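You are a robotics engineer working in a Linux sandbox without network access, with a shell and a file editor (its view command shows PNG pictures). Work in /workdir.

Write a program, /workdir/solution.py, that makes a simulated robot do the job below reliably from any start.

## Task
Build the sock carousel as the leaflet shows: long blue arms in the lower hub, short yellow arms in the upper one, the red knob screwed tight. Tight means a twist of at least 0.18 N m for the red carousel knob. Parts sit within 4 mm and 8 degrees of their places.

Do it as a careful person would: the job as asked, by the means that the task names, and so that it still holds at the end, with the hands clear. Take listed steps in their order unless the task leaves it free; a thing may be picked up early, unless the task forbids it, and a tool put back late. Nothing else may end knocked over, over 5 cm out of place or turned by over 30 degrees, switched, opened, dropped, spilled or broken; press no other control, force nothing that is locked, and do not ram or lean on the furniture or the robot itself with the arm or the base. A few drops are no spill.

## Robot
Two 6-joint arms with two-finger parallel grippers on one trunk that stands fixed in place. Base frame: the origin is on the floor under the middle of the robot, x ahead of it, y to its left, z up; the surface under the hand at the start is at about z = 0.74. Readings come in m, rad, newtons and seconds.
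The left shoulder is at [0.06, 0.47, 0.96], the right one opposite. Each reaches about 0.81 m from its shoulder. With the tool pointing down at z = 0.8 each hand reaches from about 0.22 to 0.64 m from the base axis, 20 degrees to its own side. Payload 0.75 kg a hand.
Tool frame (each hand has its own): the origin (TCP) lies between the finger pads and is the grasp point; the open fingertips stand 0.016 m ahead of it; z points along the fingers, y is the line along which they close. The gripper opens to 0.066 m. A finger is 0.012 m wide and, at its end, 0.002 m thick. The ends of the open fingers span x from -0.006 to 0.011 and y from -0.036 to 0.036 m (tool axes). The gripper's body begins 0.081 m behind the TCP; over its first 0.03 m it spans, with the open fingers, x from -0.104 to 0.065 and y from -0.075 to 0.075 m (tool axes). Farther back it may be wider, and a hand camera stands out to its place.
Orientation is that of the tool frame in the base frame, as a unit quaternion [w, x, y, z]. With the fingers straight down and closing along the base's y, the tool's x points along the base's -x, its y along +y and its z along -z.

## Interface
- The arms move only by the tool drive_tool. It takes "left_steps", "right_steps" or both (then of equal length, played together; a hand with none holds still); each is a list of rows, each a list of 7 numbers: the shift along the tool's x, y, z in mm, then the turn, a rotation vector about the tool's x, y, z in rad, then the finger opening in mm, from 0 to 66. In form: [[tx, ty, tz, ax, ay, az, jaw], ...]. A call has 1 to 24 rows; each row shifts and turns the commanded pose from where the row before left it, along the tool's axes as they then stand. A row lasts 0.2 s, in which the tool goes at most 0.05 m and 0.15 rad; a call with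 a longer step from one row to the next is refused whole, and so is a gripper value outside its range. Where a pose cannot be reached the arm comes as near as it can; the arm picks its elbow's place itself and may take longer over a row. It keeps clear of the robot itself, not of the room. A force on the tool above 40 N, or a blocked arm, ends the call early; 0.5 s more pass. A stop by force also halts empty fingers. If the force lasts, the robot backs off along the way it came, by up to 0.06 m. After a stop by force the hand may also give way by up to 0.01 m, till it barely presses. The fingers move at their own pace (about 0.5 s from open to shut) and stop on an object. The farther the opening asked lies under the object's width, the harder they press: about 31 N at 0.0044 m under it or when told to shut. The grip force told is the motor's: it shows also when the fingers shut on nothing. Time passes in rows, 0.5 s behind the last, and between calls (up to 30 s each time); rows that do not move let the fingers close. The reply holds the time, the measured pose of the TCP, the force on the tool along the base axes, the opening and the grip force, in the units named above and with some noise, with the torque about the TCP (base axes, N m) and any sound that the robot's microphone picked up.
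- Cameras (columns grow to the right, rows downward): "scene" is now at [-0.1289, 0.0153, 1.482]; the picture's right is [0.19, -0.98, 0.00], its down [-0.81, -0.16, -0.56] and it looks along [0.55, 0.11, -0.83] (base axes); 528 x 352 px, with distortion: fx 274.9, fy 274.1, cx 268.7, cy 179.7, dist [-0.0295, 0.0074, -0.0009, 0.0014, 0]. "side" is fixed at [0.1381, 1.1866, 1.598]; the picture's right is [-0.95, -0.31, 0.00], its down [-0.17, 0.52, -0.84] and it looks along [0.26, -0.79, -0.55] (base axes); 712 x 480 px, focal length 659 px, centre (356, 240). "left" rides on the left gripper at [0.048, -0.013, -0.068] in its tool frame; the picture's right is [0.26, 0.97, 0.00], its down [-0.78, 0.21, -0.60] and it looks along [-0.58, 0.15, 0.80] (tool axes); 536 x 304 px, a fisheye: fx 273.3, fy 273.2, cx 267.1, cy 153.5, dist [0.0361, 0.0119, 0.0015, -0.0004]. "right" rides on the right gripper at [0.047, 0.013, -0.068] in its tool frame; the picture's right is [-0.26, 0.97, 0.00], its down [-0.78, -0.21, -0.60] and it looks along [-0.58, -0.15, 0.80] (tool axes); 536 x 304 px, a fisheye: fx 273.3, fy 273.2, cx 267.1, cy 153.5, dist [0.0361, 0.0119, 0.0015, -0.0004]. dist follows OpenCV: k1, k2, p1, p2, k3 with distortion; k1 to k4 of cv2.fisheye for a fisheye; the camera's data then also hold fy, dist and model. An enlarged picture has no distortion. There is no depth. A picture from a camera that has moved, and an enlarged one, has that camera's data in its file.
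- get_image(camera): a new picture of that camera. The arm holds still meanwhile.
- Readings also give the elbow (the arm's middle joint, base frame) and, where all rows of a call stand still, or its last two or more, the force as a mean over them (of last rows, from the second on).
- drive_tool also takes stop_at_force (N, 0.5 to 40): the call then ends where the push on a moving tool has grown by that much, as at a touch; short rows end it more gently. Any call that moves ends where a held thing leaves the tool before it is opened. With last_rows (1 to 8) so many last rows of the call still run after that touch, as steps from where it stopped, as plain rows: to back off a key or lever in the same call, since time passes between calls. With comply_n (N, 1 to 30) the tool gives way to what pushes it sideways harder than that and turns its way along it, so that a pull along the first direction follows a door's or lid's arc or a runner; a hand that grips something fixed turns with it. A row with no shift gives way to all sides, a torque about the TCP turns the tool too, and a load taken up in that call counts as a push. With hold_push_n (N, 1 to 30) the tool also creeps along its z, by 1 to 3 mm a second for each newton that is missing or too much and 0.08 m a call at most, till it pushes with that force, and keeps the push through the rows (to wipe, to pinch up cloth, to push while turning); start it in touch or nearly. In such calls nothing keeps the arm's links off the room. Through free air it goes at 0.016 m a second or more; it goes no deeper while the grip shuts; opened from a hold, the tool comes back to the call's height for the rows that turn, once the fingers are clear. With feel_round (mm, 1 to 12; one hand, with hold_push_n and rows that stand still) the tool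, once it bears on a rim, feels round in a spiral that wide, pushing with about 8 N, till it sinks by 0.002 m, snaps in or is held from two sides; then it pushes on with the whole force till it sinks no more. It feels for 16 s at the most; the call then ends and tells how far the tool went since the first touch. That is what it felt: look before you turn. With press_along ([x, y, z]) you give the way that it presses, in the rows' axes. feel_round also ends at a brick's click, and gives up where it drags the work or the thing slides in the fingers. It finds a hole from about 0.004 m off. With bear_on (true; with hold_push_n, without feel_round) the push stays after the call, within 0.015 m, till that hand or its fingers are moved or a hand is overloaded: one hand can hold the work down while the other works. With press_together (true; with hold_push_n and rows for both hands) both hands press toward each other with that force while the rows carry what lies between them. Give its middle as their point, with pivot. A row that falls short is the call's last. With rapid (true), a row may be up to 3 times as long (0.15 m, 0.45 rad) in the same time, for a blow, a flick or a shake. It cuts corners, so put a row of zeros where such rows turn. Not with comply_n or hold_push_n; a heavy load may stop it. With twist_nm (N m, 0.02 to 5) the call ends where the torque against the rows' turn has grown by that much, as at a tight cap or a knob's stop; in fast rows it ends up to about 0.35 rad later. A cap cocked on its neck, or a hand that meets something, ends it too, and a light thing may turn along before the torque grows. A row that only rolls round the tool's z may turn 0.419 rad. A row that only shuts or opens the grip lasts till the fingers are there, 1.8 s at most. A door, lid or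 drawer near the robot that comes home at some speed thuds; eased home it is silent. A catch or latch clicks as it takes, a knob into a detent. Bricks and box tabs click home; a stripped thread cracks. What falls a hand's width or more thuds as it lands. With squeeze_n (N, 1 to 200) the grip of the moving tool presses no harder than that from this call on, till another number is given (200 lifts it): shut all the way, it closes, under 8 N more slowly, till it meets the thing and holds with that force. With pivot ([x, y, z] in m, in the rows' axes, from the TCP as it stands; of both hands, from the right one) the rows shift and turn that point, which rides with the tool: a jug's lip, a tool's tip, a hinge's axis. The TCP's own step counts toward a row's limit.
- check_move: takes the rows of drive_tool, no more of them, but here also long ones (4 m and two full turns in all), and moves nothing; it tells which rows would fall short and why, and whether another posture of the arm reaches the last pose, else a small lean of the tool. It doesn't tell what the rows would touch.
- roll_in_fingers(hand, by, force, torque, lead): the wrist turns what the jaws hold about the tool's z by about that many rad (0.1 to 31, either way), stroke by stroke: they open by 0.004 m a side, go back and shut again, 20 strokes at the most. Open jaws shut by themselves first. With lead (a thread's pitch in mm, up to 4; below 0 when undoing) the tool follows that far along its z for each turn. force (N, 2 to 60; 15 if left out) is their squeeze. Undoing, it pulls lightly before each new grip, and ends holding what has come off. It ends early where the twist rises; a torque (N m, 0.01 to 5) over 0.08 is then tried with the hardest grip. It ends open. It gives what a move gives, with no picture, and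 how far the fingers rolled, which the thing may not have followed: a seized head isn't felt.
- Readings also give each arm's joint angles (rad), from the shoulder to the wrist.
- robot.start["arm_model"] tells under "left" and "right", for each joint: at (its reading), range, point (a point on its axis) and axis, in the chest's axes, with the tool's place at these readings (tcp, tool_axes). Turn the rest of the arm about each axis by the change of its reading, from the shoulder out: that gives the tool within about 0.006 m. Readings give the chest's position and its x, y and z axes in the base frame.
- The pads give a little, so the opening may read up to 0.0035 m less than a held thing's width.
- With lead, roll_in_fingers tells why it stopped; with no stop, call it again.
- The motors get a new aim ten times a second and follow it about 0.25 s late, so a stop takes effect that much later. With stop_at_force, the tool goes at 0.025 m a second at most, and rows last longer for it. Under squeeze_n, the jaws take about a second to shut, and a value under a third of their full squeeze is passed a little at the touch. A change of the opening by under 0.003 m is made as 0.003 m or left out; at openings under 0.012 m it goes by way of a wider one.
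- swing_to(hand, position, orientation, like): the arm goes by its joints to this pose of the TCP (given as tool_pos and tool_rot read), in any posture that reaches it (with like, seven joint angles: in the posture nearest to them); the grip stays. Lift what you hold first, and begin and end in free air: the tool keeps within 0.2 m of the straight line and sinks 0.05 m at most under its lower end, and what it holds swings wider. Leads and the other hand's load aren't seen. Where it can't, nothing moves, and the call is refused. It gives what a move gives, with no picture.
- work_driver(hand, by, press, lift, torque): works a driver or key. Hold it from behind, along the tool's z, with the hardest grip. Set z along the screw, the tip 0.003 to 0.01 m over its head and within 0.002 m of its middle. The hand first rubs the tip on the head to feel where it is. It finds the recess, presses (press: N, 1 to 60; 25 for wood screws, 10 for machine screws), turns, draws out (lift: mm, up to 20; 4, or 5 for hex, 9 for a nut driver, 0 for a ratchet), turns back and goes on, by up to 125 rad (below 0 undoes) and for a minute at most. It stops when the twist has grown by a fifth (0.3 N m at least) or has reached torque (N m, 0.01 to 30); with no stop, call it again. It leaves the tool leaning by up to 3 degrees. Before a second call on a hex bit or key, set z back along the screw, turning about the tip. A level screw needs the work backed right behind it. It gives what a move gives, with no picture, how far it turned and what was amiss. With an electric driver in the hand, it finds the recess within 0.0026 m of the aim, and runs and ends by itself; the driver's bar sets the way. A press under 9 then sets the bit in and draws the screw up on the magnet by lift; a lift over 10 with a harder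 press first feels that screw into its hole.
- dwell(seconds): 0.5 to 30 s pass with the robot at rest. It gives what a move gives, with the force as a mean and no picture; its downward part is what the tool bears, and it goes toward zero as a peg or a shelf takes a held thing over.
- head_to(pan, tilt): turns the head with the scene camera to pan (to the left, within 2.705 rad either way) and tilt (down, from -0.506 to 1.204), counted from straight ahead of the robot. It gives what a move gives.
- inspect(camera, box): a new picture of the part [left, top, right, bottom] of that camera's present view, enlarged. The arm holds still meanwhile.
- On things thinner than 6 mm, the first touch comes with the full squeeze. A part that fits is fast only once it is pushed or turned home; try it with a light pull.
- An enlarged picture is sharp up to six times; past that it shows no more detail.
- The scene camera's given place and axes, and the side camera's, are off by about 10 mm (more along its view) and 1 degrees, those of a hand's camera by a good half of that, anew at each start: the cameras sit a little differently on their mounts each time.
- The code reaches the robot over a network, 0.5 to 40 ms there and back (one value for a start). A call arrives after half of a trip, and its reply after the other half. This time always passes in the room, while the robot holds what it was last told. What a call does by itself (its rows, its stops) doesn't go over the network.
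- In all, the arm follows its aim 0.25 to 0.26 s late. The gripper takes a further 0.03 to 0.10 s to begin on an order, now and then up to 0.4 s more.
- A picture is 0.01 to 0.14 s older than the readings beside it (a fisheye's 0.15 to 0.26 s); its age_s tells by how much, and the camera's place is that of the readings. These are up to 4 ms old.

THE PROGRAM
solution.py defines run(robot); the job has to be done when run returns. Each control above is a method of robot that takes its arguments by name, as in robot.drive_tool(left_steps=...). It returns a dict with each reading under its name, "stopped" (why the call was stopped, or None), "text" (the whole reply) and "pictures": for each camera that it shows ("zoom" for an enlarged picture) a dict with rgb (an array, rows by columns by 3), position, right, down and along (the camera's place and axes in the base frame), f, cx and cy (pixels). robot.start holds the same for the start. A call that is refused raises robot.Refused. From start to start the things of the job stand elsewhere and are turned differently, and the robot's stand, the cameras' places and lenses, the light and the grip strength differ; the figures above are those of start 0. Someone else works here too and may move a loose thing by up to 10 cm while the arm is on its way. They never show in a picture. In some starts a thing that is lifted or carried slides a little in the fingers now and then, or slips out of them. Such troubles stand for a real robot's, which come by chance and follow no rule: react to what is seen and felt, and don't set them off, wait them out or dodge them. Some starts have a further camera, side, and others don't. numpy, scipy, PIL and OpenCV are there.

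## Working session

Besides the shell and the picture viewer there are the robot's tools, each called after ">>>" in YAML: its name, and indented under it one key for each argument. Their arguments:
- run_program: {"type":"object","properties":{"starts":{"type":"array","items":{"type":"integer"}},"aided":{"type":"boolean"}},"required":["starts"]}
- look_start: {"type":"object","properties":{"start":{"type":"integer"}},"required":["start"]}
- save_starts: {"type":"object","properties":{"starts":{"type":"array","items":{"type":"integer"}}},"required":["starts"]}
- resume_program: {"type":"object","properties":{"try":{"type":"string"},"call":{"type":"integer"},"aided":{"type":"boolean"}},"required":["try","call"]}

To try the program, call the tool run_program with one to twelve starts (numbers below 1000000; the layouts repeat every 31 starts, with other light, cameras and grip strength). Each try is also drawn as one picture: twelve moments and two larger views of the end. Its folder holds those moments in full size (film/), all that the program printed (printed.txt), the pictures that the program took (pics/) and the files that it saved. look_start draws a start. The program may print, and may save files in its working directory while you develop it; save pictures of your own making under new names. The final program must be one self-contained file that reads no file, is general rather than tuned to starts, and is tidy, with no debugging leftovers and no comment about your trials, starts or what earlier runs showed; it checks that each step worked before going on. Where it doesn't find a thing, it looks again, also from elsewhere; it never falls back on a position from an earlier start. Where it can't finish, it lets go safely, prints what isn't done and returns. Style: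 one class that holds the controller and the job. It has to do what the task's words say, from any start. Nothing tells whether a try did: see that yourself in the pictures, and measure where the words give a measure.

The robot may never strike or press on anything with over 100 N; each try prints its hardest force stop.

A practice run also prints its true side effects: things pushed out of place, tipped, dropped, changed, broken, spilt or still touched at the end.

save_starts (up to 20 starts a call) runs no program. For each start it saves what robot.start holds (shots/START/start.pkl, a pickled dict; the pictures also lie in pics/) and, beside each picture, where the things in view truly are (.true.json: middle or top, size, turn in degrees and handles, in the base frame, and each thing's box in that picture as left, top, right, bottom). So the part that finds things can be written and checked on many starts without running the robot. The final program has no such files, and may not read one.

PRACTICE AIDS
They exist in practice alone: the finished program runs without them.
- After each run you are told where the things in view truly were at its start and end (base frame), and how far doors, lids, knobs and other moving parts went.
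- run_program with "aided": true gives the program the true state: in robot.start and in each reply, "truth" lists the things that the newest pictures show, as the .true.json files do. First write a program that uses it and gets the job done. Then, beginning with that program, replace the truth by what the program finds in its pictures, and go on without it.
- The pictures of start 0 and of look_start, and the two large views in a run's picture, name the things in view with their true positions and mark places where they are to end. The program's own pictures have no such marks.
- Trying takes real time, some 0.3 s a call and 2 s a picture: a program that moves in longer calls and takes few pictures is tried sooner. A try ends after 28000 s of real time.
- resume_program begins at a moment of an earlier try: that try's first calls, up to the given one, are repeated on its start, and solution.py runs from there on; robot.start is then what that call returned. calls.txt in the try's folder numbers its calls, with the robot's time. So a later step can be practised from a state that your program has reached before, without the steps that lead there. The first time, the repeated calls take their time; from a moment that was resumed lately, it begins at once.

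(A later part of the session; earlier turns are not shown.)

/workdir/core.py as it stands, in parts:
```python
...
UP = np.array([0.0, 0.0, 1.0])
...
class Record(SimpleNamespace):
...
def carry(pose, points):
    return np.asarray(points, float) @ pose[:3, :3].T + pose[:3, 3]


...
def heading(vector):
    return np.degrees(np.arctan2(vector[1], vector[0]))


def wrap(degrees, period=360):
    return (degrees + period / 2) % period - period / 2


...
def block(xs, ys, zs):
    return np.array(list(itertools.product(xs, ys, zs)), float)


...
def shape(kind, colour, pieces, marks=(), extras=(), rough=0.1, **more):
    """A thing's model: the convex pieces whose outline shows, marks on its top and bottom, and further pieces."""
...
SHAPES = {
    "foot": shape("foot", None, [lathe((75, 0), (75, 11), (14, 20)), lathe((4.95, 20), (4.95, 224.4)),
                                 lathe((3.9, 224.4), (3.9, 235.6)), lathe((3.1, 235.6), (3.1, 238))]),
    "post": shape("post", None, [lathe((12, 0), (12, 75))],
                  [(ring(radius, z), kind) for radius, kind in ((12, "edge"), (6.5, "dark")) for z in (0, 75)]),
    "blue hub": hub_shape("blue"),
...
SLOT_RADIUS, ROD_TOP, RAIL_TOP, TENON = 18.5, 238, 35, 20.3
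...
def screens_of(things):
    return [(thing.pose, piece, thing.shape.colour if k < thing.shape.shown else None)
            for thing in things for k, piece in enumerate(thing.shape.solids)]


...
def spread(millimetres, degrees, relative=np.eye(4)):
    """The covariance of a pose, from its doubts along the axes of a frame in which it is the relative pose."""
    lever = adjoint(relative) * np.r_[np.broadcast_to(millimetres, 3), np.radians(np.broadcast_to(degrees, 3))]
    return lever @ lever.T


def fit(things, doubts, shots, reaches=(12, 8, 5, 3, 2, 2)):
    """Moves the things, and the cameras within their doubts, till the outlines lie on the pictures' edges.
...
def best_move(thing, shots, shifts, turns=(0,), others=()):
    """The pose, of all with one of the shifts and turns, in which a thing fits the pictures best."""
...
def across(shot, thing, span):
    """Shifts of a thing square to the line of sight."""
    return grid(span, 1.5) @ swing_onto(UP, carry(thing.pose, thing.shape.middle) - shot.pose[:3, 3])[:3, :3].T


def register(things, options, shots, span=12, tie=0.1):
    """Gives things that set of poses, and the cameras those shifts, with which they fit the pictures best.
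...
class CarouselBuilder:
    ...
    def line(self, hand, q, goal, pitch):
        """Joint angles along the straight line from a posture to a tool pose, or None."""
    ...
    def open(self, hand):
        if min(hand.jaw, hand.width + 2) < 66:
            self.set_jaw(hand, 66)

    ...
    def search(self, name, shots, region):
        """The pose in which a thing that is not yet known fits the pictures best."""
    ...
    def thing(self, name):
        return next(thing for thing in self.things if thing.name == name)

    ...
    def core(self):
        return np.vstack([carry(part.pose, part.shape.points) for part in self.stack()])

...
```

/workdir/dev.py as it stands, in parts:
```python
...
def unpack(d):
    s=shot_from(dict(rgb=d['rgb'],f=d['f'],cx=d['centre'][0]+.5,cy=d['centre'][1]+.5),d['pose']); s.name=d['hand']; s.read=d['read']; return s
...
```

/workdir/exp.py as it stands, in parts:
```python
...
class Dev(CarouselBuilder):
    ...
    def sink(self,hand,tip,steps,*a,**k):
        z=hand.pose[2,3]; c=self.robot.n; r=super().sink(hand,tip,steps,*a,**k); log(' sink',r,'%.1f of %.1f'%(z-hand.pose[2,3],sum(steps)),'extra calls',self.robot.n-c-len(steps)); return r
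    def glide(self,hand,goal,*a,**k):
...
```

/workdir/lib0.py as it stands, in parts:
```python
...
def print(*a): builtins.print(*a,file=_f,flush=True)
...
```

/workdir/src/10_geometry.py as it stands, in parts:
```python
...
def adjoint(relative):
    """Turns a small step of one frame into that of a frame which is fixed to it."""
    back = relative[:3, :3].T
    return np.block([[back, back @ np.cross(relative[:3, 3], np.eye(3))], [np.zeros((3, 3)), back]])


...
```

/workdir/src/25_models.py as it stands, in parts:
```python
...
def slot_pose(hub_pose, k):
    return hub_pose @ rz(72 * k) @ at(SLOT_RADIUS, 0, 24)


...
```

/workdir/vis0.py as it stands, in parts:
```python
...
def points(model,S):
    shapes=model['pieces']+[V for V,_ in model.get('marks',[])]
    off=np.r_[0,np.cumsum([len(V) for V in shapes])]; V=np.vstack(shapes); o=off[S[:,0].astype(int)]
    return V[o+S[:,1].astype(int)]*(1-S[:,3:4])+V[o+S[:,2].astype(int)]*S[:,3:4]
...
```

```bash
cd /workdir; cat > ob1.py <<'EOF'
"replay of arm observes with the hub and its arms as one body"
from dev import *
import glob,re
def load(f):
    d=pickle.load(open(f,'rb')); shots=[]
    for s in d['shots']:
        s=dict(s); s['rgb']=cv2.imdecode(s['rgb'],1); u=unpack(s); u.doubt=s['doubt']
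        u.screens=[x for x in s['screens'] if not any(np.abs(x[0]-p)[:3,3].max()<14 and np.abs(x[0]-p)[:3,:3].max()<0.25 for _,p in d['arms'])]; shots.append(u)
    return d,shots
def comp(d,rough):
    name,pose=d['work']; m=SHAPES[name]; rel=[inv(pose)@p for _,p in d['arms']]; a=SHAPES[d['arms'][0][0]]
    filled=[round(heading(r[:3,0])/72)%5 for r in rel]
    return shape('hub',m.colour,[m.solids[0].corners]+[carry(r,a.solids[0].corners) for r in rel],[x for k,x in enumerate(m.marks) if k not in filled],[carry(r,p.corners) for r in rel for p in a.solids[2:]],rough=rough)
old_outline=core.outline; TR=[1e9]
def outl(thing,shot,others=(),pitch=6):
    e=old_outline(thing,shot,others,pitch)
    if thing.shape.kind=='hub':
        k=norm(e.points[:,:2],axis=1)<TR[0]; e=Record(points=e.points[k],normals=e.normals[k],kinds=e.kinds[k],line=e.line[k])
    return e
core.outline=outl
def obs(f,mode):
    d,shots=load(f); TR[0]=1e9
    part=Record(shape=SHAPES[d['part'][0]],pose=d['part'][1]); work=Record(shape=SHAPES[d['work'][0]],pose=d['work'][1]); steady=d['steady']
    if mode=='A':
        for s in shots: s.screens=s.screens+screens_of([Record(shape=SHAPES[n],pose=p) for n,p in d['arms']])
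    else:
        work.shape=comp(d,0.1 if mode!='D' else 0.4); work.shape.middle=SHAPES[d['work'][0]].middle; TR[0]={'B':1e9,'C':55,'D':1e9}[mode]
    poses,doubt=d['pivots']; t=time.process_time()
    register([part, work], [[pose, work.pose] for pose in poses], shots, 14, 0.1 if steady else 0.02)
    if not steady:
        shifts = block(*[np.arange(-12, 13, 2)] * 3) if len(shots) > 1 else across(shots[0], work, 12)
        work.pose = best_move(work, shots, shifts, (0, -4, 4, -9, 9), [part])
    fit([part, work], [doubt, spread(0.05 if steady else 4, (1, 1, 4))], shots, (12, 8, 5, 3, 2, 2))
    k=round(wrap(heading(part.pose[:3,0])-heading(work.pose[:3,0]))/72)
    tip=carry(inv(slot_pose(work.pose,k)),carry(part.pose,-TENON*UP))
    return Record(part=part,work=work,shots=shots,hd=heading(slot_pose(work.pose,k)[:3,0]),m=min(b.match for b in (part,work,*shots)),tip=tip,t=time.process_time()-t,n=len(d['arms']),steady=steady)
if __name__=='__main__':
    run=sys.argv[1]; lo,hi=int(sys.argv[2]),int(sys.argv[3])
    for f in sorted(glob.glob(f'runs/{run}/obs_*.pkl')):
        n=int(f[-7:-4])
        if not lo<=n<=hi: continue
        d=pickle.load(open(f,'rb'))
        if not d['arms'] or 'arm' not in d['part'][0]: continue
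        rs=[obs(f,m) for m in 'ABCD']
        print(n,len(d['arms']),len(d['shots']),'S' if d['steady'] else ' ',' | '.join('%6.1f %.2f %.2f %5.1f %5.1f %5.1f %.1fs'%(r.hd,r.work.match,r.m,*r.tip,r.t) for r in rs),flush=True)
EOF
export OMP_NUM_THREADS=1; (python3 ob1.py 029_start81 168 215 > /tmp/a.txt 2>&1 &  python3 ob1.py 029_start79 165 215 > /tmp/b.txt 2>&1; wait); cat /tmp/a.txt; echo; cat /tmp/b.txt
```

```text
168 3 1   -100.7 0.61 0.61  -2.1   0.7  25.7 0.1s | -106.6 0.71 0.71  -0.9   0.5  25.5 0.2s | -106.4 0.67 0.67  -1.2   0.8  25.7 0.2s | -106.6 0.76 0.76  -1.1   0.5  25.6 0.2s
170 3 2   -103.9 0.66 0.66   6.3   2.4   8.6 0.4s | -104.6 0.72 0.68   6.6   2.8   7.8 0.6s | -104.1 0.75 0.74   7.0   2.8   8.4 0.5s | -104.6 0.83 0.76   6.7   2.8   7.8 0.6s
172 3 2   -104.1 0.73 0.73   1.0  -0.9   8.3 0.4s | -108.0 0.57 0.48   1.5   0.2   9.1 0.6s | -104.2 0.73 0.72   1.1  -0.6   8.5 0.4s | -108.0 0.66 0.55   1.5   0.3   9.2 0.5s
173 3 1 S -103.0 0.83 0.69  -0.6  -0.3  -6.3 0.1s | -103.5 0.79 0.66  -0.4   0.1  -6.1 0.1s | -103.3 0.74 0.69  -0.5   0.0  -6.2 0.1s | -103.3 0.88 0.67  -0.4   0.1  -6.2 0.1s
174 3 1 S -103.5 0.85 0.59  -0.0   0.5 -20.4 0.1s | -104.0 0.76 0.57   1.7   0.7 -21.6 0.1s | -103.8 0.76 0.59   0.0   0.6 -20.5 0.1s | -103.7 0.89 0.56   1.7   0.5 -21.7 0.1s
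180 4 1    -42.7 0.97 0.54   8.4   6.0  23.9 0.1s |  -32.9 0.64 0.58   7.9   1.8  23.7 0.1s |  -33.0 0.67 0.52   7.1   3.6  23.1 0.1s |  -32.9 0.80 0.57   7.7   1.9  23.7 0.1s
182 4 2    -38.7 0.42 0.38   3.3  -3.7  12.4 0.3s |  -38.2 0.38 0.33   3.4  -3.0  10.6 0.5s |  -41.5 0.50 0.50  -0.1   1.7  10.4 0.4s |  -37.8 0.56 0.49   2.9  -2.6  10.3 0.5s
184 4 2    -52.4 0.62 0.59   1.6   3.0  10.0 0.3s |  -40.2 0.39 0.39   4.7  -4.4  10.8 0.5s |  -37.7 0.52 0.47   4.3  -5.6  10.8 0.4s |  -40.3 0.50 0.44   4.7  -4.4  10.8 0.5s
186 4 2    -66.7 0.33 0.33   2.8   2.5  12.5 0.3s |  -65.2 0.27 0.21   2.9  -5.1  12.9 0.5s |  -41.4 0.38 0.38   0.1  -4.7  12.0 0.4s |  -66.4 0.35 0.25   1.8  -4.3  13.0 0.5s
188 4 1    -32.1 0.61 0.61  -3.3  -5.8  26.0 0.1s |  -34.2 0.53 0.53  -1.4  -4.4  26.1 0.2s |  -33.2 0.73 0.66  -3.4  -6.0  27.0 0.2s |  -34.3 0.71 0.71  -1.3  -4.4  26.1 0.2s
190 4 2    -51.7 0.33 0.30   7.3   0.2   9.3 0.3s |  -37.4 0.37 0.29   4.6  -4.2  10.6 0.5s |  -34.5 0.59 0.53   3.8  -3.8  11.3 0.4s |  -37.1 0.45 0.34   4.6  -4.3  10.7 0.5s
191 4 1    -44.9 0.40 0.40   0.5  -2.9   3.2 0.1s |  -37.0 0.36 0.36   2.3  -9.2   5.2 0.2s |  -34.3 0.51 0.51   0.1  -9.5   5.6 0.2s |  -37.0 0.50 0.50   2.0  -9.1   5.4 0.2s
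192 4 1    -46.2 0.72 0.67   2.9   1.2   3.2 0.1s |  -41.7 0.47 0.47   8.7  -8.0   5.0 0.1s |  -39.3 0.69 0.67   6.9  -6.9   4.5 0.1s |  -40.3 0.61 0.61   8.7  -9.0   5.1 0.1s
194 4 1    -41.6 0.69 0.49   1.6  -3.0  21.7 0.1s |  -33.2 0.69 0.60   2.2 -10.6  23.4 0.2s |  -33.7 0.80 0.55   2.4 -10.5  23.6 0.1s |  -33.0 0.82 0.57   2.0  -9.8  23.1 0.1s
195 4 1    -34.2 0.69 0.67  -1.3  -9.0  28.0 0.1s |  -34.3 0.43 0.43  -5.4  -6.8  31.6 0.2s |  -33.3 0.81 0.68  -1.1  -9.7  29.0 0.2s |  -34.3 0.49 0.49  -5.1  -6.3  31.1 0.2s
197 4 2    -28.0 0.61 0.47   1.0   2.2   3.6 0.3s |  -33.8 0.41 0.40   4.2  -0.1   5.3 0.6s |  -31.8 0.58 0.58   1.1   2.6   5.4 0.4s |  -33.9 0.51 0.47   4.5  -0.3   5.2 0.5s
198 4 1    -30.4 0.77 0.62  -1.6  -2.8   5.9 0.1s |  -34.2 0.70 0.65  -0.5  -1.7   4.9 0.2s |  -31.7 0.71 0.65  -1.6  -2.4   6.0 0.2s |  -34.0 0.84 0.65  -0.7  -1.8   5.4 0.2s
208 4 1    -29.8 0.90 0.56   1.3   0.3  22.4 0.1s |  -26.5 0.61 0.56   2.4  -4.2  24.1 0.1s |  -33.4 0.75 0.55   3.2  -1.3  23.3 0.1s |  -28.7 0.78 0.55   2.5  -4.2  24.5 0.1s
210 4 2    -41.6 0.50 0.40  -5.3  10.3  10.5 0.3s |  -35.4 0.45 0.39  -2.5   6.1  12.6 0.5s |  -34.7 0.53 0.43  -1.4   4.6  12.6 0.4s |  -35.4 0.57 0.49  -2.5   6.1  12.6 0.5s
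211 4 1    -30.7 0.91 0.61   0.6   1.9  14.3 0.1s |  -25.1 0.65 0.60   3.1  -5.0  15.9 0.1s |  -33.5 0.65 0.60   2.0   1.2  14.8 0.1s |  -25.0 0.78 0.61   3.0  -4.9  15.8 0.1s
213 4 2    -29.5 0.55 0.42  -2.8   3.7  11.7 0.3s |  -34.8 0.49 0.40  -1.8   3.2  13.7 0.5s |  -34.8 0.61 0.53  -2.0   3.6  13.5 0.4s |  -34.8 0.65 0.58  -1.9   3.3  13.7 0.5s
214 4 1 S  -29.7 0.71 0.71   1.5   1.1  -8.9 0.1s |  -31.2 0.40 0.40   3.3   1.6 -10.8 0.2s |  -30.5 0.47 0.47   2.6   1.3  -9.6 0.1s |  -31.2 0.55 0.55   3.4   1.6 -10.6 0.2s
215 4 1 S  -29.1 0.69 0.69   1.3   0.2 -20.6 0.1s |  -30.5 0.42 0.42   1.2   0.7 -22.0 0.2s |  -30.4 0.49 0.49   1.1   0.6 -21.2 0.1s |  -30.5 0.58 0.58   1.4   0.7 -21.8 0.2s

165 3 1     96.6 0.81 0.81   4.4  -2.9  26.7 0.1s |   96.5 0.66 0.66   4.8  -3.3  26.5 0.2s |   96.4 0.74 0.74   4.5  -3.0  26.6 0.2s |   96.6 0.73 0.73   4.8  -3.5  26.6 0.2s
167 3 2     96.5 0.71 0.69  11.6  -1.7   1.1 0.4s |   96.4 0.63 0.58  12.0  -1.7   1.1 0.5s |   96.3 0.73 0.69  12.0  -1.7   1.0 0.4s |   96.6 0.70 0.63  12.0  -1.9   1.0 0.5s
169 3 2     96.3 0.79 0.66   1.4  -1.5   9.7 0.4s |   96.2 0.58 0.54   1.6  -1.3   9.8 0.6s |   96.0 0.70 0.66   1.4  -1.4   9.6 0.4s |   96.2 0.60 0.57   1.7  -1.4   9.8 0.6s
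170 3 1 S   97.3 0.85 0.71   1.1   0.2  -7.3 0.1s |   97.2 0.66 0.66   0.6  -0.4  -6.7 0.1s |   97.2 0.77 0.71   1.1   0.2  -7.3 0.1s |   97.2 0.86 0.71   0.5  -0.3  -6.7 0.1s
171 3 1 S   97.3 0.86 0.85  -0.3  -1.2 -18.2 0.1s |   96.8 0.81 0.81  -0.6  -1.1 -16.9 0.1s |   97.2 0.84 0.84  -0.4  -1.2 -18.0 0.1s |   97.0 0.94 0.83  -0.6  -1.2 -17.3 0.1s
177 4 1     33.8 0.57 0.57  -0.1   0.2  20.9 0.1s |   26.9 0.47 0.47  -3.0   3.6  23.8 0.2s |   26.9 0.66 0.66  -2.4   3.3  23.3 0.2s |   26.9 0.61 0.61  -3.1   3.5  24.0 0.2s
179 4 2     31.0 0.34 0.34   2.0  -0.8   5.5 0.3s |   25.2 0.45 0.45   2.4   3.3   7.4 0.6s |   25.8 0.57 0.57   2.9   3.0   7.1 0.5s |   25.2 0.62 0.62   2.5   3.2   7.6 0.6s
180 4 1     31.5 0.46 0.46   1.1   1.6   6.2 0.1s |   26.7 0.47 0.47  -1.2   4.2   8.9 0.2s |   24.8 0.65 0.65  -0.5   4.3   8.1 0.2s |   26.6 0.62 0.62  -1.2   4.2   8.9 0.2s
181 4 1     38.9 0.61 0.61   2.7  -1.1   4.4 0.1s |   24.5 0.60 0.60   1.6   1.1   5.8 0.2s |   24.7 0.58 0.58   1.6   0.8   6.2 0.2s |   24.2 0.75 0.75   1.5   0.8   5.9 0.2s
183 4 1     44.6 0.69 0.66  -1.1  -0.7  23.9 0.1s |   32.4 0.22 0.22   7.9   5.4  24.8 0.1s |   31.1 0.65 0.65  -1.4   1.5  24.7 0.1s |   32.3 0.35 0.35   6.8   3.9  25.5 0.1s
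185 4 2     37.7 0.51 0.51  -0.2   0.1  10.2 0.3s |   26.2 0.40 0.39  -0.2   3.6  11.0 0.5s |   25.0 0.60 0.52  -0.6   3.9  11.3 0.4s |   26.0 0.61 0.51  -0.3   3.4  10.8 0.6s
186 4 1 S   33.1 0.45 0.45  -1.8   0.9  -0.3 0.1s |   31.6 0.51 0.51  -1.1   0.9  -0.2 0.2s |   29.7 0.62 0.62  -1.3   1.4   0.3 0.1s |   31.6 0.60 0.60  -1.0   0.9  -0.1 0.2s
187 4 1     43.0 0.47 0.47  -3.6  -0.7  37.4 0.1s |   27.6 0.60 0.60  -4.5   2.1  38.4 0.2s |   28.3 0.62 0.62  -5.8   3.5  39.2 0.1s |   28.1 0.65 0.65  -6.1   3.1  39.8 0.2s
189 4 2     38.6 0.50 0.46   3.5   1.8  11.2 0.4s |   32.8 0.36 0.36   1.7   3.1  10.9 0.6s |   28.5 0.69 0.65   1.9   4.0  11.7 0.5s |   32.9 0.44 0.44   1.8   3.3  11.0 0.6s
190 4 1     46.1 0.56 0.22  -0.4  -2.7  11.0 0.1s |   30.8 0.45 0.28  -6.9  -1.6  22.5 0.2s |   29.4 0.63 0.24  -3.6   2.1  13.6 0.1s |   29.9 0.63 0.28  -7.9  -1.1  23.0 0.2s
191 4 1     42.9 0.48 0.48   2.5  -0.5  13.6 0.1s |   34.0 0.33 0.33   1.9   3.4  13.3 0.2s |   28.8 0.71 0.71   2.2   4.6  13.4 0.2s |   34.0 0.45 0.45   1.9   3.3  13.3 0.2s
201 4 1     35.1 0.56 0.56  -5.2  -2.0  32.7 0.1s |   28.0 0.47 0.47  -5.1  -0.4  34.0 0.2s |   28.8 0.64 0.64  -7.5  -0.3  35.9 0.2s |   28.1 0.74 0.74  -5.8  -0.5  34.7 0.2s
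202 4 1     27.2 0.84 0.84  -0.6  -1.3  30.7 0.1s |   27.3 0.79 0.79   0.5  -2.3  31.3 0.2s |   28.2 0.80 0.80  -0.2  -2.0  31.0 0.1s |   27.3 0.88 0.88   0.5  -2.1  31.1 0.2s
204 4 2     26.0 0.59 0.59  -1.4   1.1  10.7 0.3s |   27.3 0.57 0.49  -0.4   1.5  11.3 0.6s |   28.3 0.66 0.63  -0.8   1.4  11.0 0.4s |   27.3 0.77 0.70  -0.4   1.6  11.3 0.6s
205 4 1 S   26.8 0.53 0.53  -0.3  -0.0  -8.3 0.1s |   27.1 0.55 0.55   1.7  -0.3  -8.5 0.1s |   25.8 0.63 0.63   1.0  -0.0  -7.8 0.1s |   27.1 0.72 0.67   1.7  -0.3  -8.6 0.1s
206 4 1 S   27.1 0.42 0.42   0.8  -0.2 -21.2 0.1s |   26.9 0.59 0.59   0.4  -0.1 -21.9 0.1s |   28.1 0.52 0.52   3.0  -0.5 -21.9 0.1s |   27.0 0.72 0.59   0.2  -0.1 -21.4 0.1s
207 4 1     28.1 0.81 0.81  -0.3  -1.0  26.7 0.1s |   30.8 0.69 0.69  -0.5  -2.5  27.0 0.2s |   28.8 0.83 0.83   0.0  -2.3  27.3 0.2s |   30.8 0.72 0.72  -0.5  -2.5  27.0 0.2s
209 4 2     28.0 0.65 0.57   2.5   1.7  12.4 0.3s |   28.3 0.62 0.52   3.5   1.7  12.1 0.6s |   29.1 0.69 0.57   3.0   1.7  12.1 0.5s |   28.3 0.77 0.66   3.5   1.7  12.2 0.6s
211 4 2     28.8 0.62 0.54   2.0   1.7  10.8 0.4s |   28.2 0.64 0.55   2.5   1.8  11.0 0.7s |   28.5 0.71 0.67   2.3   1.3  11.4 0.5s |   28.2 0.79 0.71   2.5   1.7  11.2 0.6s
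213 4 2     28.8 0.64 0.59   0.4   2.9  10.3 0.4s |   28.3 0.69 0.64   1.6   2.1  10.9 0.6s |   28.3 0.67 0.62   3.2   2.3  10.5 0.4s |   28.3 0.76 0.70   1.6   2.1  11.0 0.6s
214 4 1 S   31.8 0.56 0.56   0.2  -0.2  -7.6 0.1s |   31.3 0.38 0.38  -0.0   0.2  -7.6 0.1s |   30.6 0.49 0.49   0.1   0.2  -7.7 0.1s |   31.4 0.44 0.44  -0.1   0.2  -7.5 0.1s
215 4 1 S   33.0 0.44 0.44   1.5  -1.8 -21.6 0.1s |   32.5 0.57 0.57   0.7  -1.6 -21.5 0.1s |   33.4 0.64 0.64   2.0  -2.0 -21.5 0.1s |   32.5 0.68 0.67   0.8  -1.6 -21.5 0.1s
```

```bash
cd /workdir; sed -i "s/work.shape=comp(d,0.1 if mode!='D' else 0.4)/work.shape=comp(d,0.1 if mode not in 'DEF' else 0.3)/; s/{'B':1e9,'C':55,'D':1e9}/{'B':1e9,'C':55,'D':1e9,'E':55,'F':42}/" ob1.py
cat > ob2.py <<'EOF'
from ob1 import *
out=[]
for run in sys.argv[2:]:
    for f in sorted(glob.glob(f'runs/{run}/obs_*.pkl')):
        d=pickle.load(open(f,'rb'))
        if not d['arms'] or 'arm' not in d['part'][0]: continue
        row=dict(f=f,name=d['part'][0],n=len(d['arms']),k=len(d['shots']),steady=d['steady'])
        for m in 'ACEF':
            r=obs(f,m); row[m]=(r.hd,r.work.match,r.m,*r.tip)
        out.append(row)
pickle.dump(out,open(sys.argv[1],'wb'))
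EOF
export OMP_NUM_THREADS=1; time (python3 ob2.py /tmp/o1.pkl 029_start77 029_start78 029_start79 029_start81 > /tmp/a.txt 2>&1 &  python3 ob2.py /tmp/o2.pkl 029_start82 029_start83 029_start85 029_start87 029_start88 > /tmp/b.txt 2>&1; wait); cat /tmp/a.txt /tmp/b.txt
cat > ob3.py <<'EOF'
import pickle,numpy as np,itertools
np.set_printoptions(precision=2,suppress=True)
R=pickle.load(open('/tmp/o1.pkl','rb'))+pickle.load(open('/tmp/o2.pkl','rb'))
print(len(R))
for name in 'blue arm','yellow arm':
  for m in [k for k in R[0] if len(k)==1 and k.isupper()]:
    rows=[r for r in R if r['name']==name]; ok=np.mean([r[m][2]>=0.52 for r in rows]); okS=np.mean([r[m][2]>=0.52 for r in rows if r['steady']])
    dev=[]
    for key,g in itertools.groupby(rows,lambda r:(r['f'].split('/')[1],r['n'],r['steady'])):
        g=[r for r in g if r[m][2]>=0.52]
        if not key[2] and len(g)>1:
            h=np.array([r[m][0] for r in g]); h=(h-h[0]+36)%72-36; dev+=list(np.abs(np.diff(h)))
    ins=np.array([r[m][3:] for r in rows if r['steady'] and r[m][2]>=0.52 and r[m][5]<-6])
    print(name,m,'pass %.2f steady %.2f'%(ok,okS),'hd steps',np.percentile(dev,[50,75,90,97]),'tip mean',ins.mean(0)[:2],'abs',np.percentile(np.abs(ins[:,:2]-np.median(ins[:,:2],0)),[50,90],axis=0).T.ravel())
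EOF
python3 ob3.py
```

```text
362
blue arm A pass 0.93 steady 0.99 hd steps [0.5  1.75 5.42 9.98] tip mean [-0.09 -0.07] abs [0.46 1.19 0.38 1.01]
blue arm C pass 0.92 steady 0.96 hd steps [1.14 2.47 5.35 7.45] tip mean [-0.06  0.04] abs [0.4  1.55 0.54 1.32]
blue arm E pass 0.96 steady 0.97 hd steps [1.38 3.19 5.76 8.07] tip mean [-0.13  0.03] abs [0.5  1.42 0.55 1.39]
blue arm F pass 0.97 steady 0.99 hd steps [1.22 2.89 3.77 6.76] tip mean [-0.13  0.02] abs [0.49 1.3  0.53 1.19]
yellow arm A pass 0.82 steady 0.91 hd steps [ 0.34  1.23  5.5  12.79] tip mean [ 0.14 -0.06] abs [0.41 1.48 0.42 1.18]
yellow arm C pass 0.87 steady 0.88 hd steps [0.58 1.32 2.58 5.54] tip mean [0.2  0.06] abs [0.6  1.37 0.59 1.42]
yellow arm E pass 0.90 steady 0.92 hd steps [0.58 1.65 4.54 6.85] tip mean [0.27 0.08] abs [0.64 1.5  0.58 1.39]
yellow arm F pass 0.88 steady 0.91 hd steps [0.68 1.19 2.6  6.8 ] tip mean [0.27 0.01] abs [0.43 1.44 0.56 1.3 ]
real	3m15.916s
user	5m51.150s
sys	0m1.160s
```

```bash
cd /workdir; python3 - <<'EOF'
s=open('ob1.py').read()
s=s.replace("{'B':1e9,'C':55,'D':1e9,'E':55,'F':42}[mode]","{'B':1e9,'C':55,'D':1e9,'E':55,'F':42,'G':55,'H':55,'I':1e9}[mode]")
s=s.replace("""    fit([part, work], [doubt, spread(0.05 if steady else 4, (1, 1, 4))], shots, (12, 8, 5, 3, 2, 2))
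""","""    if mode in 'GI':
        TR[0]=1e9; rel=[inv(d['work'][1])@p for _,p in d['arms']]; work.shape=SHAPES[d['work'][0]]
        arms=[Record(shape=SHAPES[d['arms'][0][0]],pose=work.pose@r) for r in rel]
        L=np.vstack([np.eye(6)]+[adjoint(r) for r in rel])
        C=L@spread(0.05 if steady else 4,(1,1,4))@L.T+block_diag(np.zeros((6,6)),*[spread((0.4,0.4,1.5),(1.5,1.5,1.5))]*len(rel))
        fit([part,work,*arms],[doubt,C],shots,(12,8,5,3,2,2))
    elif mode=='H':
        fit([part, work], [doubt, spread(0.05 if steady else 4, (1, 1, 4))], shots, (12, 8, 5))
        rel=[inv(d['work'][1])@p for _,p in d['arms']]; work.shape=SHAPES[d['work'][0]]
        for s in shots: s.screens=s.screens+screens_of([Record(shape=SHAPES[d['arms'][0][0]],pose=work.pose@r) for r in rel])
        fit([part, work], [doubt, spread(0.05 if steady else 2, (1, 1, 1.5))], shots, (8,5,3,2,2))
    else: fit([part, work], [doubt, spread(0.05 if steady else 4, (1, 1, 4))], shots, (12, 8, 5, 3, 2, 2))
""")
open('ob1.py','w').write(s)
EOF
grep -n "def adjoint" -A8 src/10_geometry.py; grep -n "def nudge" -A5 src/10_geometry.py; sed -i "s/for m in 'ACEF'/for m in 'AGHI'/" ob2.py
export OMP_NUM_THREADS=1; time (python3 ob2.py /tmp/o1.pkl 029_start77 029_start78 029_start79 029_start81 > /tmp/a.txt 2>&1 &  python3 ob2.py /tmp/o2.pkl 029_start82 029_start83 029_start85 029_start87 029_start88 > /tmp/b.txt 2>&1; wait); cat /tmp/a.txt /tmp/b.txt; python3 ob3.py
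```

```text
84:def adjoint(relative):
85-    """Turns a small step of one frame into that of a frame which is fixed to it."""
86-    back = relative[:3, :3].T
87-    return np.block([[back, back @ np.cross(relative[:3, 3], np.eye(3))], [np.zeros((3, 3)), back]])
88-
89-
90-def between(a, b, share):
91-    return nudge(a, gap(a, b) * share)
92-
80:def nudge(pose, step):
81-    return pose @ frame(step[:3], step[3:])
82-
83-
84-def adjoint(relative):
85-    """Turns a small step of one frame into that of a frame which is fixed to it."""
362
blue arm A pass 0.93 steady 0.99 hd steps [0.5  1.75 5.42 9.98] tip mean [-0.09 -0.07] abs [0.46 1.19 0.38 1.01]
blue arm G pass 0.97 steady 0.99 hd steps [0.62 1.88 3.35 6.36] tip mean [-0.19 -0.09] abs [0.4  1.42 0.31 0.94]
blue arm H pass 0.96 steady 0.99 hd steps [0.68 2.54 5.33 7.94] tip mean [-0.11 -0.04] abs [0.39 1.17 0.32 1.12]
blue arm I pass 0.96 steady 0.99 hd steps [0.41 1.02 3.46 7.43] tip mean [-0.19 -0.09] abs [0.4  1.42 0.33 0.95]
yellow arm A pass 0.82 steady 0.91 hd steps [ 0.34  1.23  5.5  12.79] tip mean [ 0.14 -0.06] abs [0.41 1.48 0.42 1.18]
yellow arm G pass 0.88 steady 0.92 hd steps [0.39 0.74 1.63 2.6 ] tip mean [ 0.24 -0.02] abs [0.48 1.5  0.38 1.16]
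yellow arm H pass 0.90 steady 0.92 hd steps [0.44 0.91 3.4  8.08] tip mean [0.25 0.08] abs [0.48 1.38 0.38 1.16]
yellow arm I pass 0.88 steady 0.92 hd steps [0.45 0.76 1.6  6.18] tip mean [ 0.22 -0.03] abs [0.47 1.5  0.35 1.16]
real	3m56.486s
user	6m55.616s
sys	0m3.299s
```

```bash
cd /workdir; cat >> ob3.py <<'EOF'
m='I'
for key,g in itertools.groupby(R,lambda r:(r['f'].split('/')[1],r['name'],r['n'],r['steady'])):
    g=list(g); h=np.array([r[m][0] for r in g]); h=(h-h[0]+36)%72-36
    if not key[3] and np.ptp(h)>4:
        print(key)
        for r in g: print('   ',r['f'][-7:-4],r['k'],' | '.join('%6.1f %.2f %.2f'%r[k][:3] for k in 'AGI'))
EOF
python3 ob3.py | tail -n +10
```

```text
('029_start77', 'yellow arm', 1, False)
    130 1 -160.6 0.86 0.86 | -154.1 0.68 0.68 | -154.1 0.68 0.68
    132 2 -160.8 0.82 0.82 | -160.9 0.83 0.83 | -160.9 0.83 0.83
('029_start78', 'blue arm', 3, False)
    081 1  143.0 0.40 0.40 |  145.0 0.84 0.84 |  147.1 0.62 0.61
    082 1  146.7 0.38 0.38 |  146.9 0.64 0.64 |  146.9 0.64 0.64
    083 1  142.6 0.43 0.43 |  145.0 0.80 0.80 |  145.3 0.43 0.43
    084 1  145.0 0.47 0.47 |  138.1 0.46 0.46 |  146.8 0.68 0.68
    085 1  143.9 0.40 0.40 |  149.3 0.64 0.61 |  137.1 0.30 0.30
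    086 1  142.2 0.55 0.55 |  144.5 0.58 0.58 |  146.5 0.61 0.61
    088 2  147.2 0.68 0.68 |  146.6 0.68 0.68 |  146.3 0.54 0.54
    089 1  145.9 0.87 0.87 |  145.2 0.90 0.83 |  145.2 0.90 0.83
    096 1  145.7 0.80 0.80 |  145.6 0.88 0.88 |  145.6 0.88 0.88
    098 2  147.4 0.68 0.68 |  145.9 0.80 0.80 |  145.9 0.80 0.80
('029_start81', 'blue arm', 2, False)
    070 1  -97.0 0.86 0.45 |  -97.1 0.84 0.47 | -102.1 0.81 0.50
    071 1  -97.1 0.84 0.67 |  -93.9 0.87 0.67 |  -93.9 0.87 0.67
    073 2  -97.3 0.80 0.69 |  -96.0 0.62 0.62 |  -96.2 0.62 0.62
('029_start81', 'yellow arm', 4, False)
    180 1  -42.7 0.97 0.54 |  -32.8 0.83 0.54 |  -32.8 0.83 0.54
    182 2  -38.7 0.42 0.38 |  -40.5 0.43 0.43 |  -37.4 0.43 0.41
    184 2  -52.4 0.62 0.59 |  -40.2 0.43 0.43 |  -40.2 0.43 0.43
    186 2  -66.7 0.33 0.33 |  -42.3 0.35 0.30 |  -65.3 0.22 0.21
    188 1  -32.1 0.61 0.61 |  -33.8 0.67 0.65 |  -34.2 0.64 0.64
    190 2  -51.7 0.33 0.30 |  -37.8 0.44 0.30 |  -37.8 0.44 0.30
    191 1  -44.9 0.40 0.40 |  -34.6 0.36 0.36 |  -34.6 0.36 0.36
    192 1  -46.2 0.72 0.67 |  -34.4 0.87 0.66 |  -34.4 0.87 0.66
    194 1  -41.6 0.69 0.49 |  -33.4 0.68 0.59 |  -33.4 0.68 0.59
    195 1  -34.2 0.69 0.67 |  -32.3 0.86 0.67 |  -36.8 0.11 0.11
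    197 2  -28.0 0.61 0.47 |  -30.2 0.66 0.50 |  -34.0 0.67 0.67
    198 1  -30.4 0.77 0.62 |  -32.6 0.75 0.65 |  -32.7 0.75 0.66
    208 1  -29.8 0.90 0.56 |  -32.6 0.87 0.56 |  -28.7 0.88 0.56
    210 2  -41.6 0.50 0.40 |  -34.7 0.56 0.54 |  -34.5 0.64 0.60
    211 1  -30.7 0.91 0.61 |  -32.9 0.90 0.59 |  -28.0 0.88 0.60
    213 2  -29.5 0.55 0.42 |  -35.5 0.64 0.56 |  -34.1 0.74 0.70
('029_start83', 'blue arm', 3, False)
    085 1 -126.6 0.50 0.50 | -132.3 0.82 0.82 | -132.3 0.82 0.82
    086 1 -126.0 0.59 0.59 | -125.0 0.55 0.55 | -125.0 0.55 0.55
    088 2 -132.3 0.71 0.71 | -131.6 0.76 0.68 | -132.0 0.77 0.69
    090 2 -132.4 0.82 0.80 | -132.6 0.83 0.83 | -132.6 0.83 0.83
('029_start85', 'blue arm', 1, False)
    055 1 -159.1 0.90 0.72 | -160.3 0.93 0.72 | -156.5 0.88 0.73
    057 2 -164.3 0.91 0.78 | -164.2 0.92 0.80 | -164.2 0.92 0.80
    059 2 -164.4 0.90 0.78 | -164.3 0.90 0.84 | -164.2 0.90 0.84
('029_start87', 'blue arm', 1, False)
    057 1  -61.3 0.82 0.82 |  -55.9 0.73 0.73 |  -55.9 0.73 0.73
    059 2  -62.3 0.77 0.77 |  -62.1 0.79 0.79 |  -62.1 0.79 0.79
('029_start88', 'blue arm', 3, False)
    079 1 -140.7 0.93 0.77 | -141.4 0.92 0.77 | -132.0 0.93 0.79
    081 2 -141.3 0.81 0.76 | -141.3 0.83 0.82 | -141.3 0.83 0.82
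```

```bash
cd /workdir; python3 - <<'EOF'
s=open('ob1.py').read()
s=s.replace("    if mode=='A':\n","    keep=[s.screens for s in shots]\n    if mode in 'AJK':\n")
s=s.replace("(0, -4, 4, -9, 9), [part])","(0,) if mode in 'JK' else (0, -4, 4) if mode=='L' else (0, -4, 4, -9, 9), [part])")
s=s.replace("if mode in 'GI':\n","if mode in 'GIJKL':\n        for s,k in zip(shots,keep): s.screens=k\n").replace("'G':55,","'G':55,'L':45,")
s=s.replace("[doubt,C],shots,(12,8,5,3,2,2))","[doubt,C],shots,(20,12,8,5,3,2,2) if mode=='K' else (12,8,5,3,2,2))")
open('ob1.py','w').write(s)
EOF
sed -i "s/for m in 'AGHI'/for m in 'GJKL'/" ob2.py; sed -i "s/^m='I'/m='K'/; s/for k in 'AGI'/for k in 'GJKL'/" ob3.py
export OMP_NUM_THREADS=1; time (python3 ob2.py /tmp/o1.pkl 029_start77 029_start78 029_start79 029_start81 > /tmp/a.txt 2>&1 &  python3 ob2.py /tmp/o2.pkl 029_start82 029_start83 029_start85 029_start87 029_start88 > /tmp/b.txt 2>&1; wait); cat /tmp/a.txt /tmp/b.txt; python3 ob3.py
```

```text
362
blue arm G pass 0.97 steady 0.99 hd steps [0.62 1.88 3.35 6.36] tip mean [-0.19 -0.09] abs [0.4  1.42 0.31 0.94]
blue arm J pass 0.95 steady 0.99 hd steps [0.35 1.24 1.85 2.57] tip mean [-0.18 -0.08] abs [0.36 1.4  0.33 0.94]
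blue arm K pass 0.96 steady 0.99 hd steps [0.39 1.14 1.94 2.4 ] tip mean [-0.17 -0.1 ] abs [0.33 1.41 0.33 0.93]
blue arm L pass 0.98 steady 0.99 hd steps [0.65 1.85 2.64 4.98] tip mean [-0.18 -0.1 ] abs [0.36 1.4  0.35 0.94]
yellow arm G pass 0.88 steady 0.92 hd steps [0.39 0.74 1.63 2.6 ] tip mean [ 0.24 -0.02] abs [0.48 1.5  0.38 1.16]
yellow arm J pass 0.84 steady 0.92 hd steps [0.4  1.02 2.95 5.75] tip mean [ 0.2  -0.05] abs [0.46 1.42 0.41 1.13]
yellow arm K pass 0.87 steady 0.93 hd steps [0.46 1.26 2.96 5.42] tip mean [ 0.21 -0.05] abs [0.47 1.5  0.44 1.14]
yellow arm L pass 0.87 steady 0.92 hd steps [0.35 0.71 2.49 6.67] tip mean [ 0.23 -0.02] abs [0.47 1.49 0.39 1.16]
('029_start77', 'yellow arm', 1, False)
    130 1 -154.1 0.68 0.68 | -154.1 0.68 0.68 | -155.4 0.68 0.68 | -154.1 0.68 0.68
    132 2 -160.9 0.83 0.83 | -160.9 0.83 0.83 | -160.9 0.83 0.83 | -160.9 0.83 0.83
('029_start79', 'yellow arm', 4, False)
    177 1   26.5 0.67 0.67 |   26.1 0.63 0.63 |   26.1 0.63 0.63 |   26.5 0.66 0.66
    179 2   25.8 0.67 0.67 |   29.1 0.63 0.49 |   27.6 0.65 0.55 |   26.6 0.69 0.69
    180 1   25.9 0.62 0.62 |   28.2 0.60 0.60 |   28.1 0.58 0.58 |   27.7 0.58 0.58
    181 1   27.4 0.73 0.73 |   30.8 0.79 0.55 |   31.0 0.80 0.57 |   27.8 0.70 0.70
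    183 1   31.5 0.67 0.52 |   38.4 0.70 0.50 |   39.6 0.70 0.51 |   34.4 0.67 0.53
    185 2   26.3 0.69 0.65 |   34.2 0.56 0.32 |   27.7 0.66 0.49 |   27.5 0.67 0.46
('029_start79', 'yellow arm', 4, False)
    187 1   28.1 0.64 0.64 |   28.8 0.60 0.60 |   29.0 0.60 0.60 |   28.1 0.64 0.64
    189 2   28.3 0.71 0.58 |   38.7 0.53 0.25 |   33.8 0.55 0.44 |   33.7 0.55 0.44
    190 1   28.3 0.69 0.17 |   34.7 0.60 0.22 |   33.7 0.58 0.21 |   31.8 0.60 0.21
    191 1   29.3 0.72 0.61 |   35.8 0.56 0.39 |   35.5 0.56 0.41 |   34.2 0.56 0.45
    201 1   28.5 0.66 0.66 |   28.5 0.66 0.66 |   28.5 0.66 0.66 |   28.5 0.66 0.66
    202 1   28.2 0.81 0.81 |   28.1 0.81 0.81 |   28.1 0.81 0.81 |   28.2 0.81 0.81
    204 2   28.0 0.64 0.64 |   28.0 0.65 0.65 |   28.0 0.65 0.65 |   28.0 0.64 0.64
('029_start81', 'yellow arm', 4, False)
    180 1  -32.8 0.83 0.54 |  -36.6 0.67 0.57 |  -36.4 0.67 0.58 |  -32.9 0.82 0.53
    182 2  -40.5 0.43 0.43 |  -41.9 0.56 0.53 |  -42.2 0.57 0.52 |  -40.5 0.43 0.43
    184 2  -40.2 0.43 0.43 |  -44.2 0.39 0.36 |  -44.5 0.61 0.45 |  -44.1 0.60 0.45
    186 2  -42.3 0.35 0.30 |  -57.3 0.54 0.36 |  -59.7 0.33 0.26 |  -46.8 0.32 0.27
    188 1  -33.8 0.67 0.65 |  -41.7 0.29 0.27 |  -38.2 0.43 0.34 |  -37.1 0.53 0.53
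    190 2  -37.8 0.44 0.30 |  -45.5 0.32 0.17 |  -43.4 0.33 0.19 |  -43.4 0.41 0.21
    191 1  -34.6 0.36 0.36 |  -46.3 0.42 0.34 |  -43.5 0.41 0.38 |  -42.8 0.18 0.18
    192 1  -34.4 0.87 0.66 |  -49.0 0.63 0.50 |  -48.4 0.63 0.49 |  -41.5 0.66 0.60
    194 1  -33.4 0.68 0.59 |  -39.2 0.79 0.50 |  -39.3 0.78 0.63 |  -47.0 0.70 0.53
    195 1  -32.3 0.86 0.67 |  -45.1 0.65 0.32 |  -44.5 0.65 0.33 |  -39.2 0.64 0.36
    197 2  -30.2 0.66 0.50 |  -34.1 0.65 0.65 |  -34.3 0.71 0.71 |  -34.1 0.65 0.65
    198 1  -32.6 0.75 0.65 |  -32.7 0.75 0.66 |  -32.7 0.76 0.66 |  -32.6 0.75 0.65
    208 1  -32.6 0.87 0.56 |  -32.7 0.89 0.56 |  -32.5 0.89 0.55 |  -32.7 0.89 0.56
    210 2  -34.7 0.56 0.54 |  -33.7 0.73 0.59 |  -33.1 0.79 0.56 |  -34.7 0.56 0.54
    211 1  -32.9 0.90 0.59 |  -29.1 0.91 0.59 |  -28.1 0.88 0.60 |  -32.9 0.90 0.59
    213 2  -35.5 0.64 0.56 |  -34.0 0.75 0.61 |  -33.5 0.75 0.63 |  -35.5 0.64 0.56
('029_start87', 'blue arm', 2, False)
    067 1 -134.4 0.90 0.84 | -134.7 0.92 0.84 | -134.7 0.92 0.86 | -134.4 0.90 0.84
    068 1 -132.3 0.88 0.88 | -133.0 0.88 0.88 | -132.5 0.88 0.88 | -129.3 0.91 0.87
    070 2 -133.8 0.82 0.82 | -133.3 0.82 0.82 | -133.1 0.82 0.82 | -132.9 0.82 0.82
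    072 2 -131.0 0.72 0.64 | -130.0 0.69 0.62 | -130.5 0.72 0.62 | -130.8 0.72 0.63
    074 1 -133.4 0.86 0.84 | -132.6 0.81 0.81 | -132.8 0.84 0.84 | -133.4 0.86 0.84
    076 2 -134.1 0.69 0.65 | -134.1 0.69 0.65 | -133.7 0.72 0.72 | -134.1 0.69 0.65
real	3m20.589s
user	5m52.253s
sys	0m1.641s
```

```bash
cd /workdir; for r in runs/02[789]_start*; do awk -v r=$r '/ sink /{s=$0; getline; if ($0 ~ /observe .* False/) print substr(r,6), s, "|", $0}' $r/log.txt; done | sed 's/extra calls//; s/cam .*sep 0//' | cut -c1-220; echo; python3 - <<'EOF'
import glob,re,numpy as np
# ex during arm sinks
res=[]
for f in sorted(glob.glob('/workdir/runs/02[89]_start*/log.txt')):
    arm=False; ex=[]
    for l in open(f):
        if l.startswith('enter'): arm=' arm ' in l
        if l.startswith(' observe'): 
            if ex and arm and sunk: res.append((f.split('/')[-2],sunk,max(ex),l.split('tip')[-1].strip(),l.split()[2]))
            ex=[]; sunk=None
        m=re.search(r'creep.* ex ([\d.]+)',l)
        if m: ex.append(float(m[1]))
        if l.startswith(' sink'): sunk=l.strip()
        if l.startswith('STEP'): sunk=None
e=np.array([r[2] for r in res]); print(len(e),np.percentile(e,[50,75,90,95,99]))
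for r in res:
    if r[2]>7: print(r)
EOF
```

```text
027_start22  sink True 16.2 of 16.9  0 |  observe [81] False 0.20 1.00 [0.86] part [ 0.2  0.  -2.4  0.  -1.9 -0. ] work [ 0. -0. -0.] [-0.5 -0.1  0.2]  tip [  0.8   0.7 -23. ]
027_start22  sink False 4.0 of 7.8  0 |  observe [96] False 0.83 0.45 [0.67] part [ 0.4  0.  -2.3  0.  -0.3 -0. ] work [ 0. -0.  0.] [-0.8  0.6 -0.7]  tip [-1.3  0.4 -4.3]
027_start22  sink True 7.4 of 7.8  0 |  observe [198] False 0.28 0.87 [0.75] part [  3.6   0.   -9.6  -0.  -21.5   0. ] work [-0.  0. -0.] [-0.1  0.2  1.3]  tip [ 11.4  -1.1 -14. ]
027_start65  sink True 7.0 of 7.8  0 |  observe [49] False 0.96 0.42 [0.71] part [-0.1  0.   0.4  0.  -0.3 -0. ] work [ 0. -0. -0.] [ 0.6 -1.6 -0.5]  tip [ 0.1 -1.  -5.3]
027_start65  sink True 9.9 of 7.5  0 |  observe [179] False 0.06 0.94 [0.82] part [-1.5  0.  10.8 -0.  15.1 -0. ] work [ 0. -0. -0.] [ 1.2  0.6 -0.1]  tip [-6.6  0.1  2.7]
027_start66  sink True 6.3 of 6.9  0 |  observe [85] False 0.35 0.79 [0.69] part [-0.6  0.   6.6  0.   4.9 -0. ] work [-0.  0. -0.] [3.  2.7 1.5]  tip [-2.   0.8  1. ]
027_start67  sink True 11.0 of 11.1  0 |  observe [140] False 0.96 0.48 [0.64] part [ 0.4  0.   0.4  0.   0.  -0. ] work [ 0. -0. -0.] [ 0.8 -1.1  0.8]  tip [-0.6  0.7 -5.6]
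028_start64  sink True 6.3 of 7.3  0 |  observe [85] False 0.98 0.37 [0.76] part [-0.1  0.1  4.8  0.   0.9 -0.1] work [-0.  0. -0.] [ 0.5  0.7 -1.9]  tip [-0.2 -0.8 -1. ]
028_start64  sink True 7.3 of 7.7  0 |  observe [176] False 0.44 0.93 [0.87] part [ 1.2 -0.  -4.9  0.  -8.4  0. ] work [-0. -0. -0.] [-0.  -0.1 -0.4]  tip [  4.3  -0.3 -10.4]
028_start68  sink True 10.1 of 9.8  0 |  observe [183] False 0.40 0.53 [0.56] part [-0.3 -0.   4.9  0.   8.7  0. ] work [0. 0. 0.] [-0.8  0.2  0.1]  tip [-3.1  0.9 -1.3]
028_start68  sink True 6.9 of 7.6  0 |  observe [192] False 0.00 0.67 [0.61] part [-0.   0.   5.7  0.  10.  -0. ] work [ 0.  0. -0.] [-1.   0.6  0.2]  tip [-3.7  0.1  0.2]
028_start71  sink False 11.8 of 15.0  0 |  observe [141] False 0.21 0.97 [0.9] part [-1.4  0.   8.7  0.  15.6 -0. ] work [ 0.  0. -0.] [-0.5  1.8 -1.1]  tip [-9.7 -0.1 -9.2]
028_start76  sink True 9.3 of 9.8  0 |  observe [124] False 0.46 0.67 [0.55] part [-0.1  0.  -2.4 -0.  -1.  -0. ] work [0. 0. 0.] [ 0.8  0.2 -0.2]  tip [ 0.4 -0.6 -8.3]
029_start77  sink True 26.6 of 20.0  4 |  observe [166] False 0.07 0.52 [0.34] part [-0.7 -0.  11.8 -0.  22.2  0. ] work [-0.  0.  0.] [-0.3 -1.   1.5]  tip [ -6.2  -0.1 -24.6]
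029_start78  sink True 7.1 of 7.6  0 |  observe [209] False 1.00 0.36 [0.63] part [ 0.1  0.6 -0.2 -0.8  0.2  0. ] work [ 0. -0.  0.] [-0.  0. -0.]  tip [ 0.5 -0.2 -3.2]
029_start79  sink True 13.2 of 10.5  0 |  observe [186] False 0.78 0.47 [0.57] part [-0.8  0.   8.  -0.   8.8 -0. ] work [-0.  0. -0.] [ 0.5 -0.3 -1.7]  tip [-1.9  0.5 -0.9]
029_start79  sink True 12.2 of 14.0  0 |  observe [206] False 0.87 0.45 [0.56] part [ 0.  -0.  -1.1  0.   0.2  0. ] work [ 0. -0.  0.] [-0.3  0.1 -0. ]  tip [ -0.2   0.  -21.9]
029_start81  sink True 13.3 of 15.0  0 |  observe [146] False 0.40 0.77 [0.71] part [ 0.8  0.  -2.   0.  -6.4 -0. ] work [-0. -0. -0.] [-0.3 -1.6  0.1]  tip [  2.    0.8 -22.9]
029_start87  sink True 11.1 of 11.1  1 |  observe [85] False 0.51 0.97 [0.75] part [-0.4 -0.2  0.7 -0.   0.7  0.1] work [ 0. -0.  0.] [ 0.8 -0.6  0.6]  tip [ -0.9   0.4 -21.9]

192 [2.25  3.225 4.69  5.135 9.799]
('029_start77', 'sink False 0.3 of 20.1 extra calls -4', 9.6, '[ 0.2  0.1 -2.4]', 'True')
('029_start77', 'sink True 26.6 of 20.0 extra calls 4', 21.4, '[ -6.2  -0.1 -24.6]', 'False')
('029_start77', 'sink False 1.9 of 25.0 extra calls -6', 9.7, '[-0.1 -0.5 21.8]', 'True')
('029_start87', 'sink False 13.7 of 25.0 extra calls -1', 10.8, '[-1.3 -0.4 26. ]', 'False')
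```

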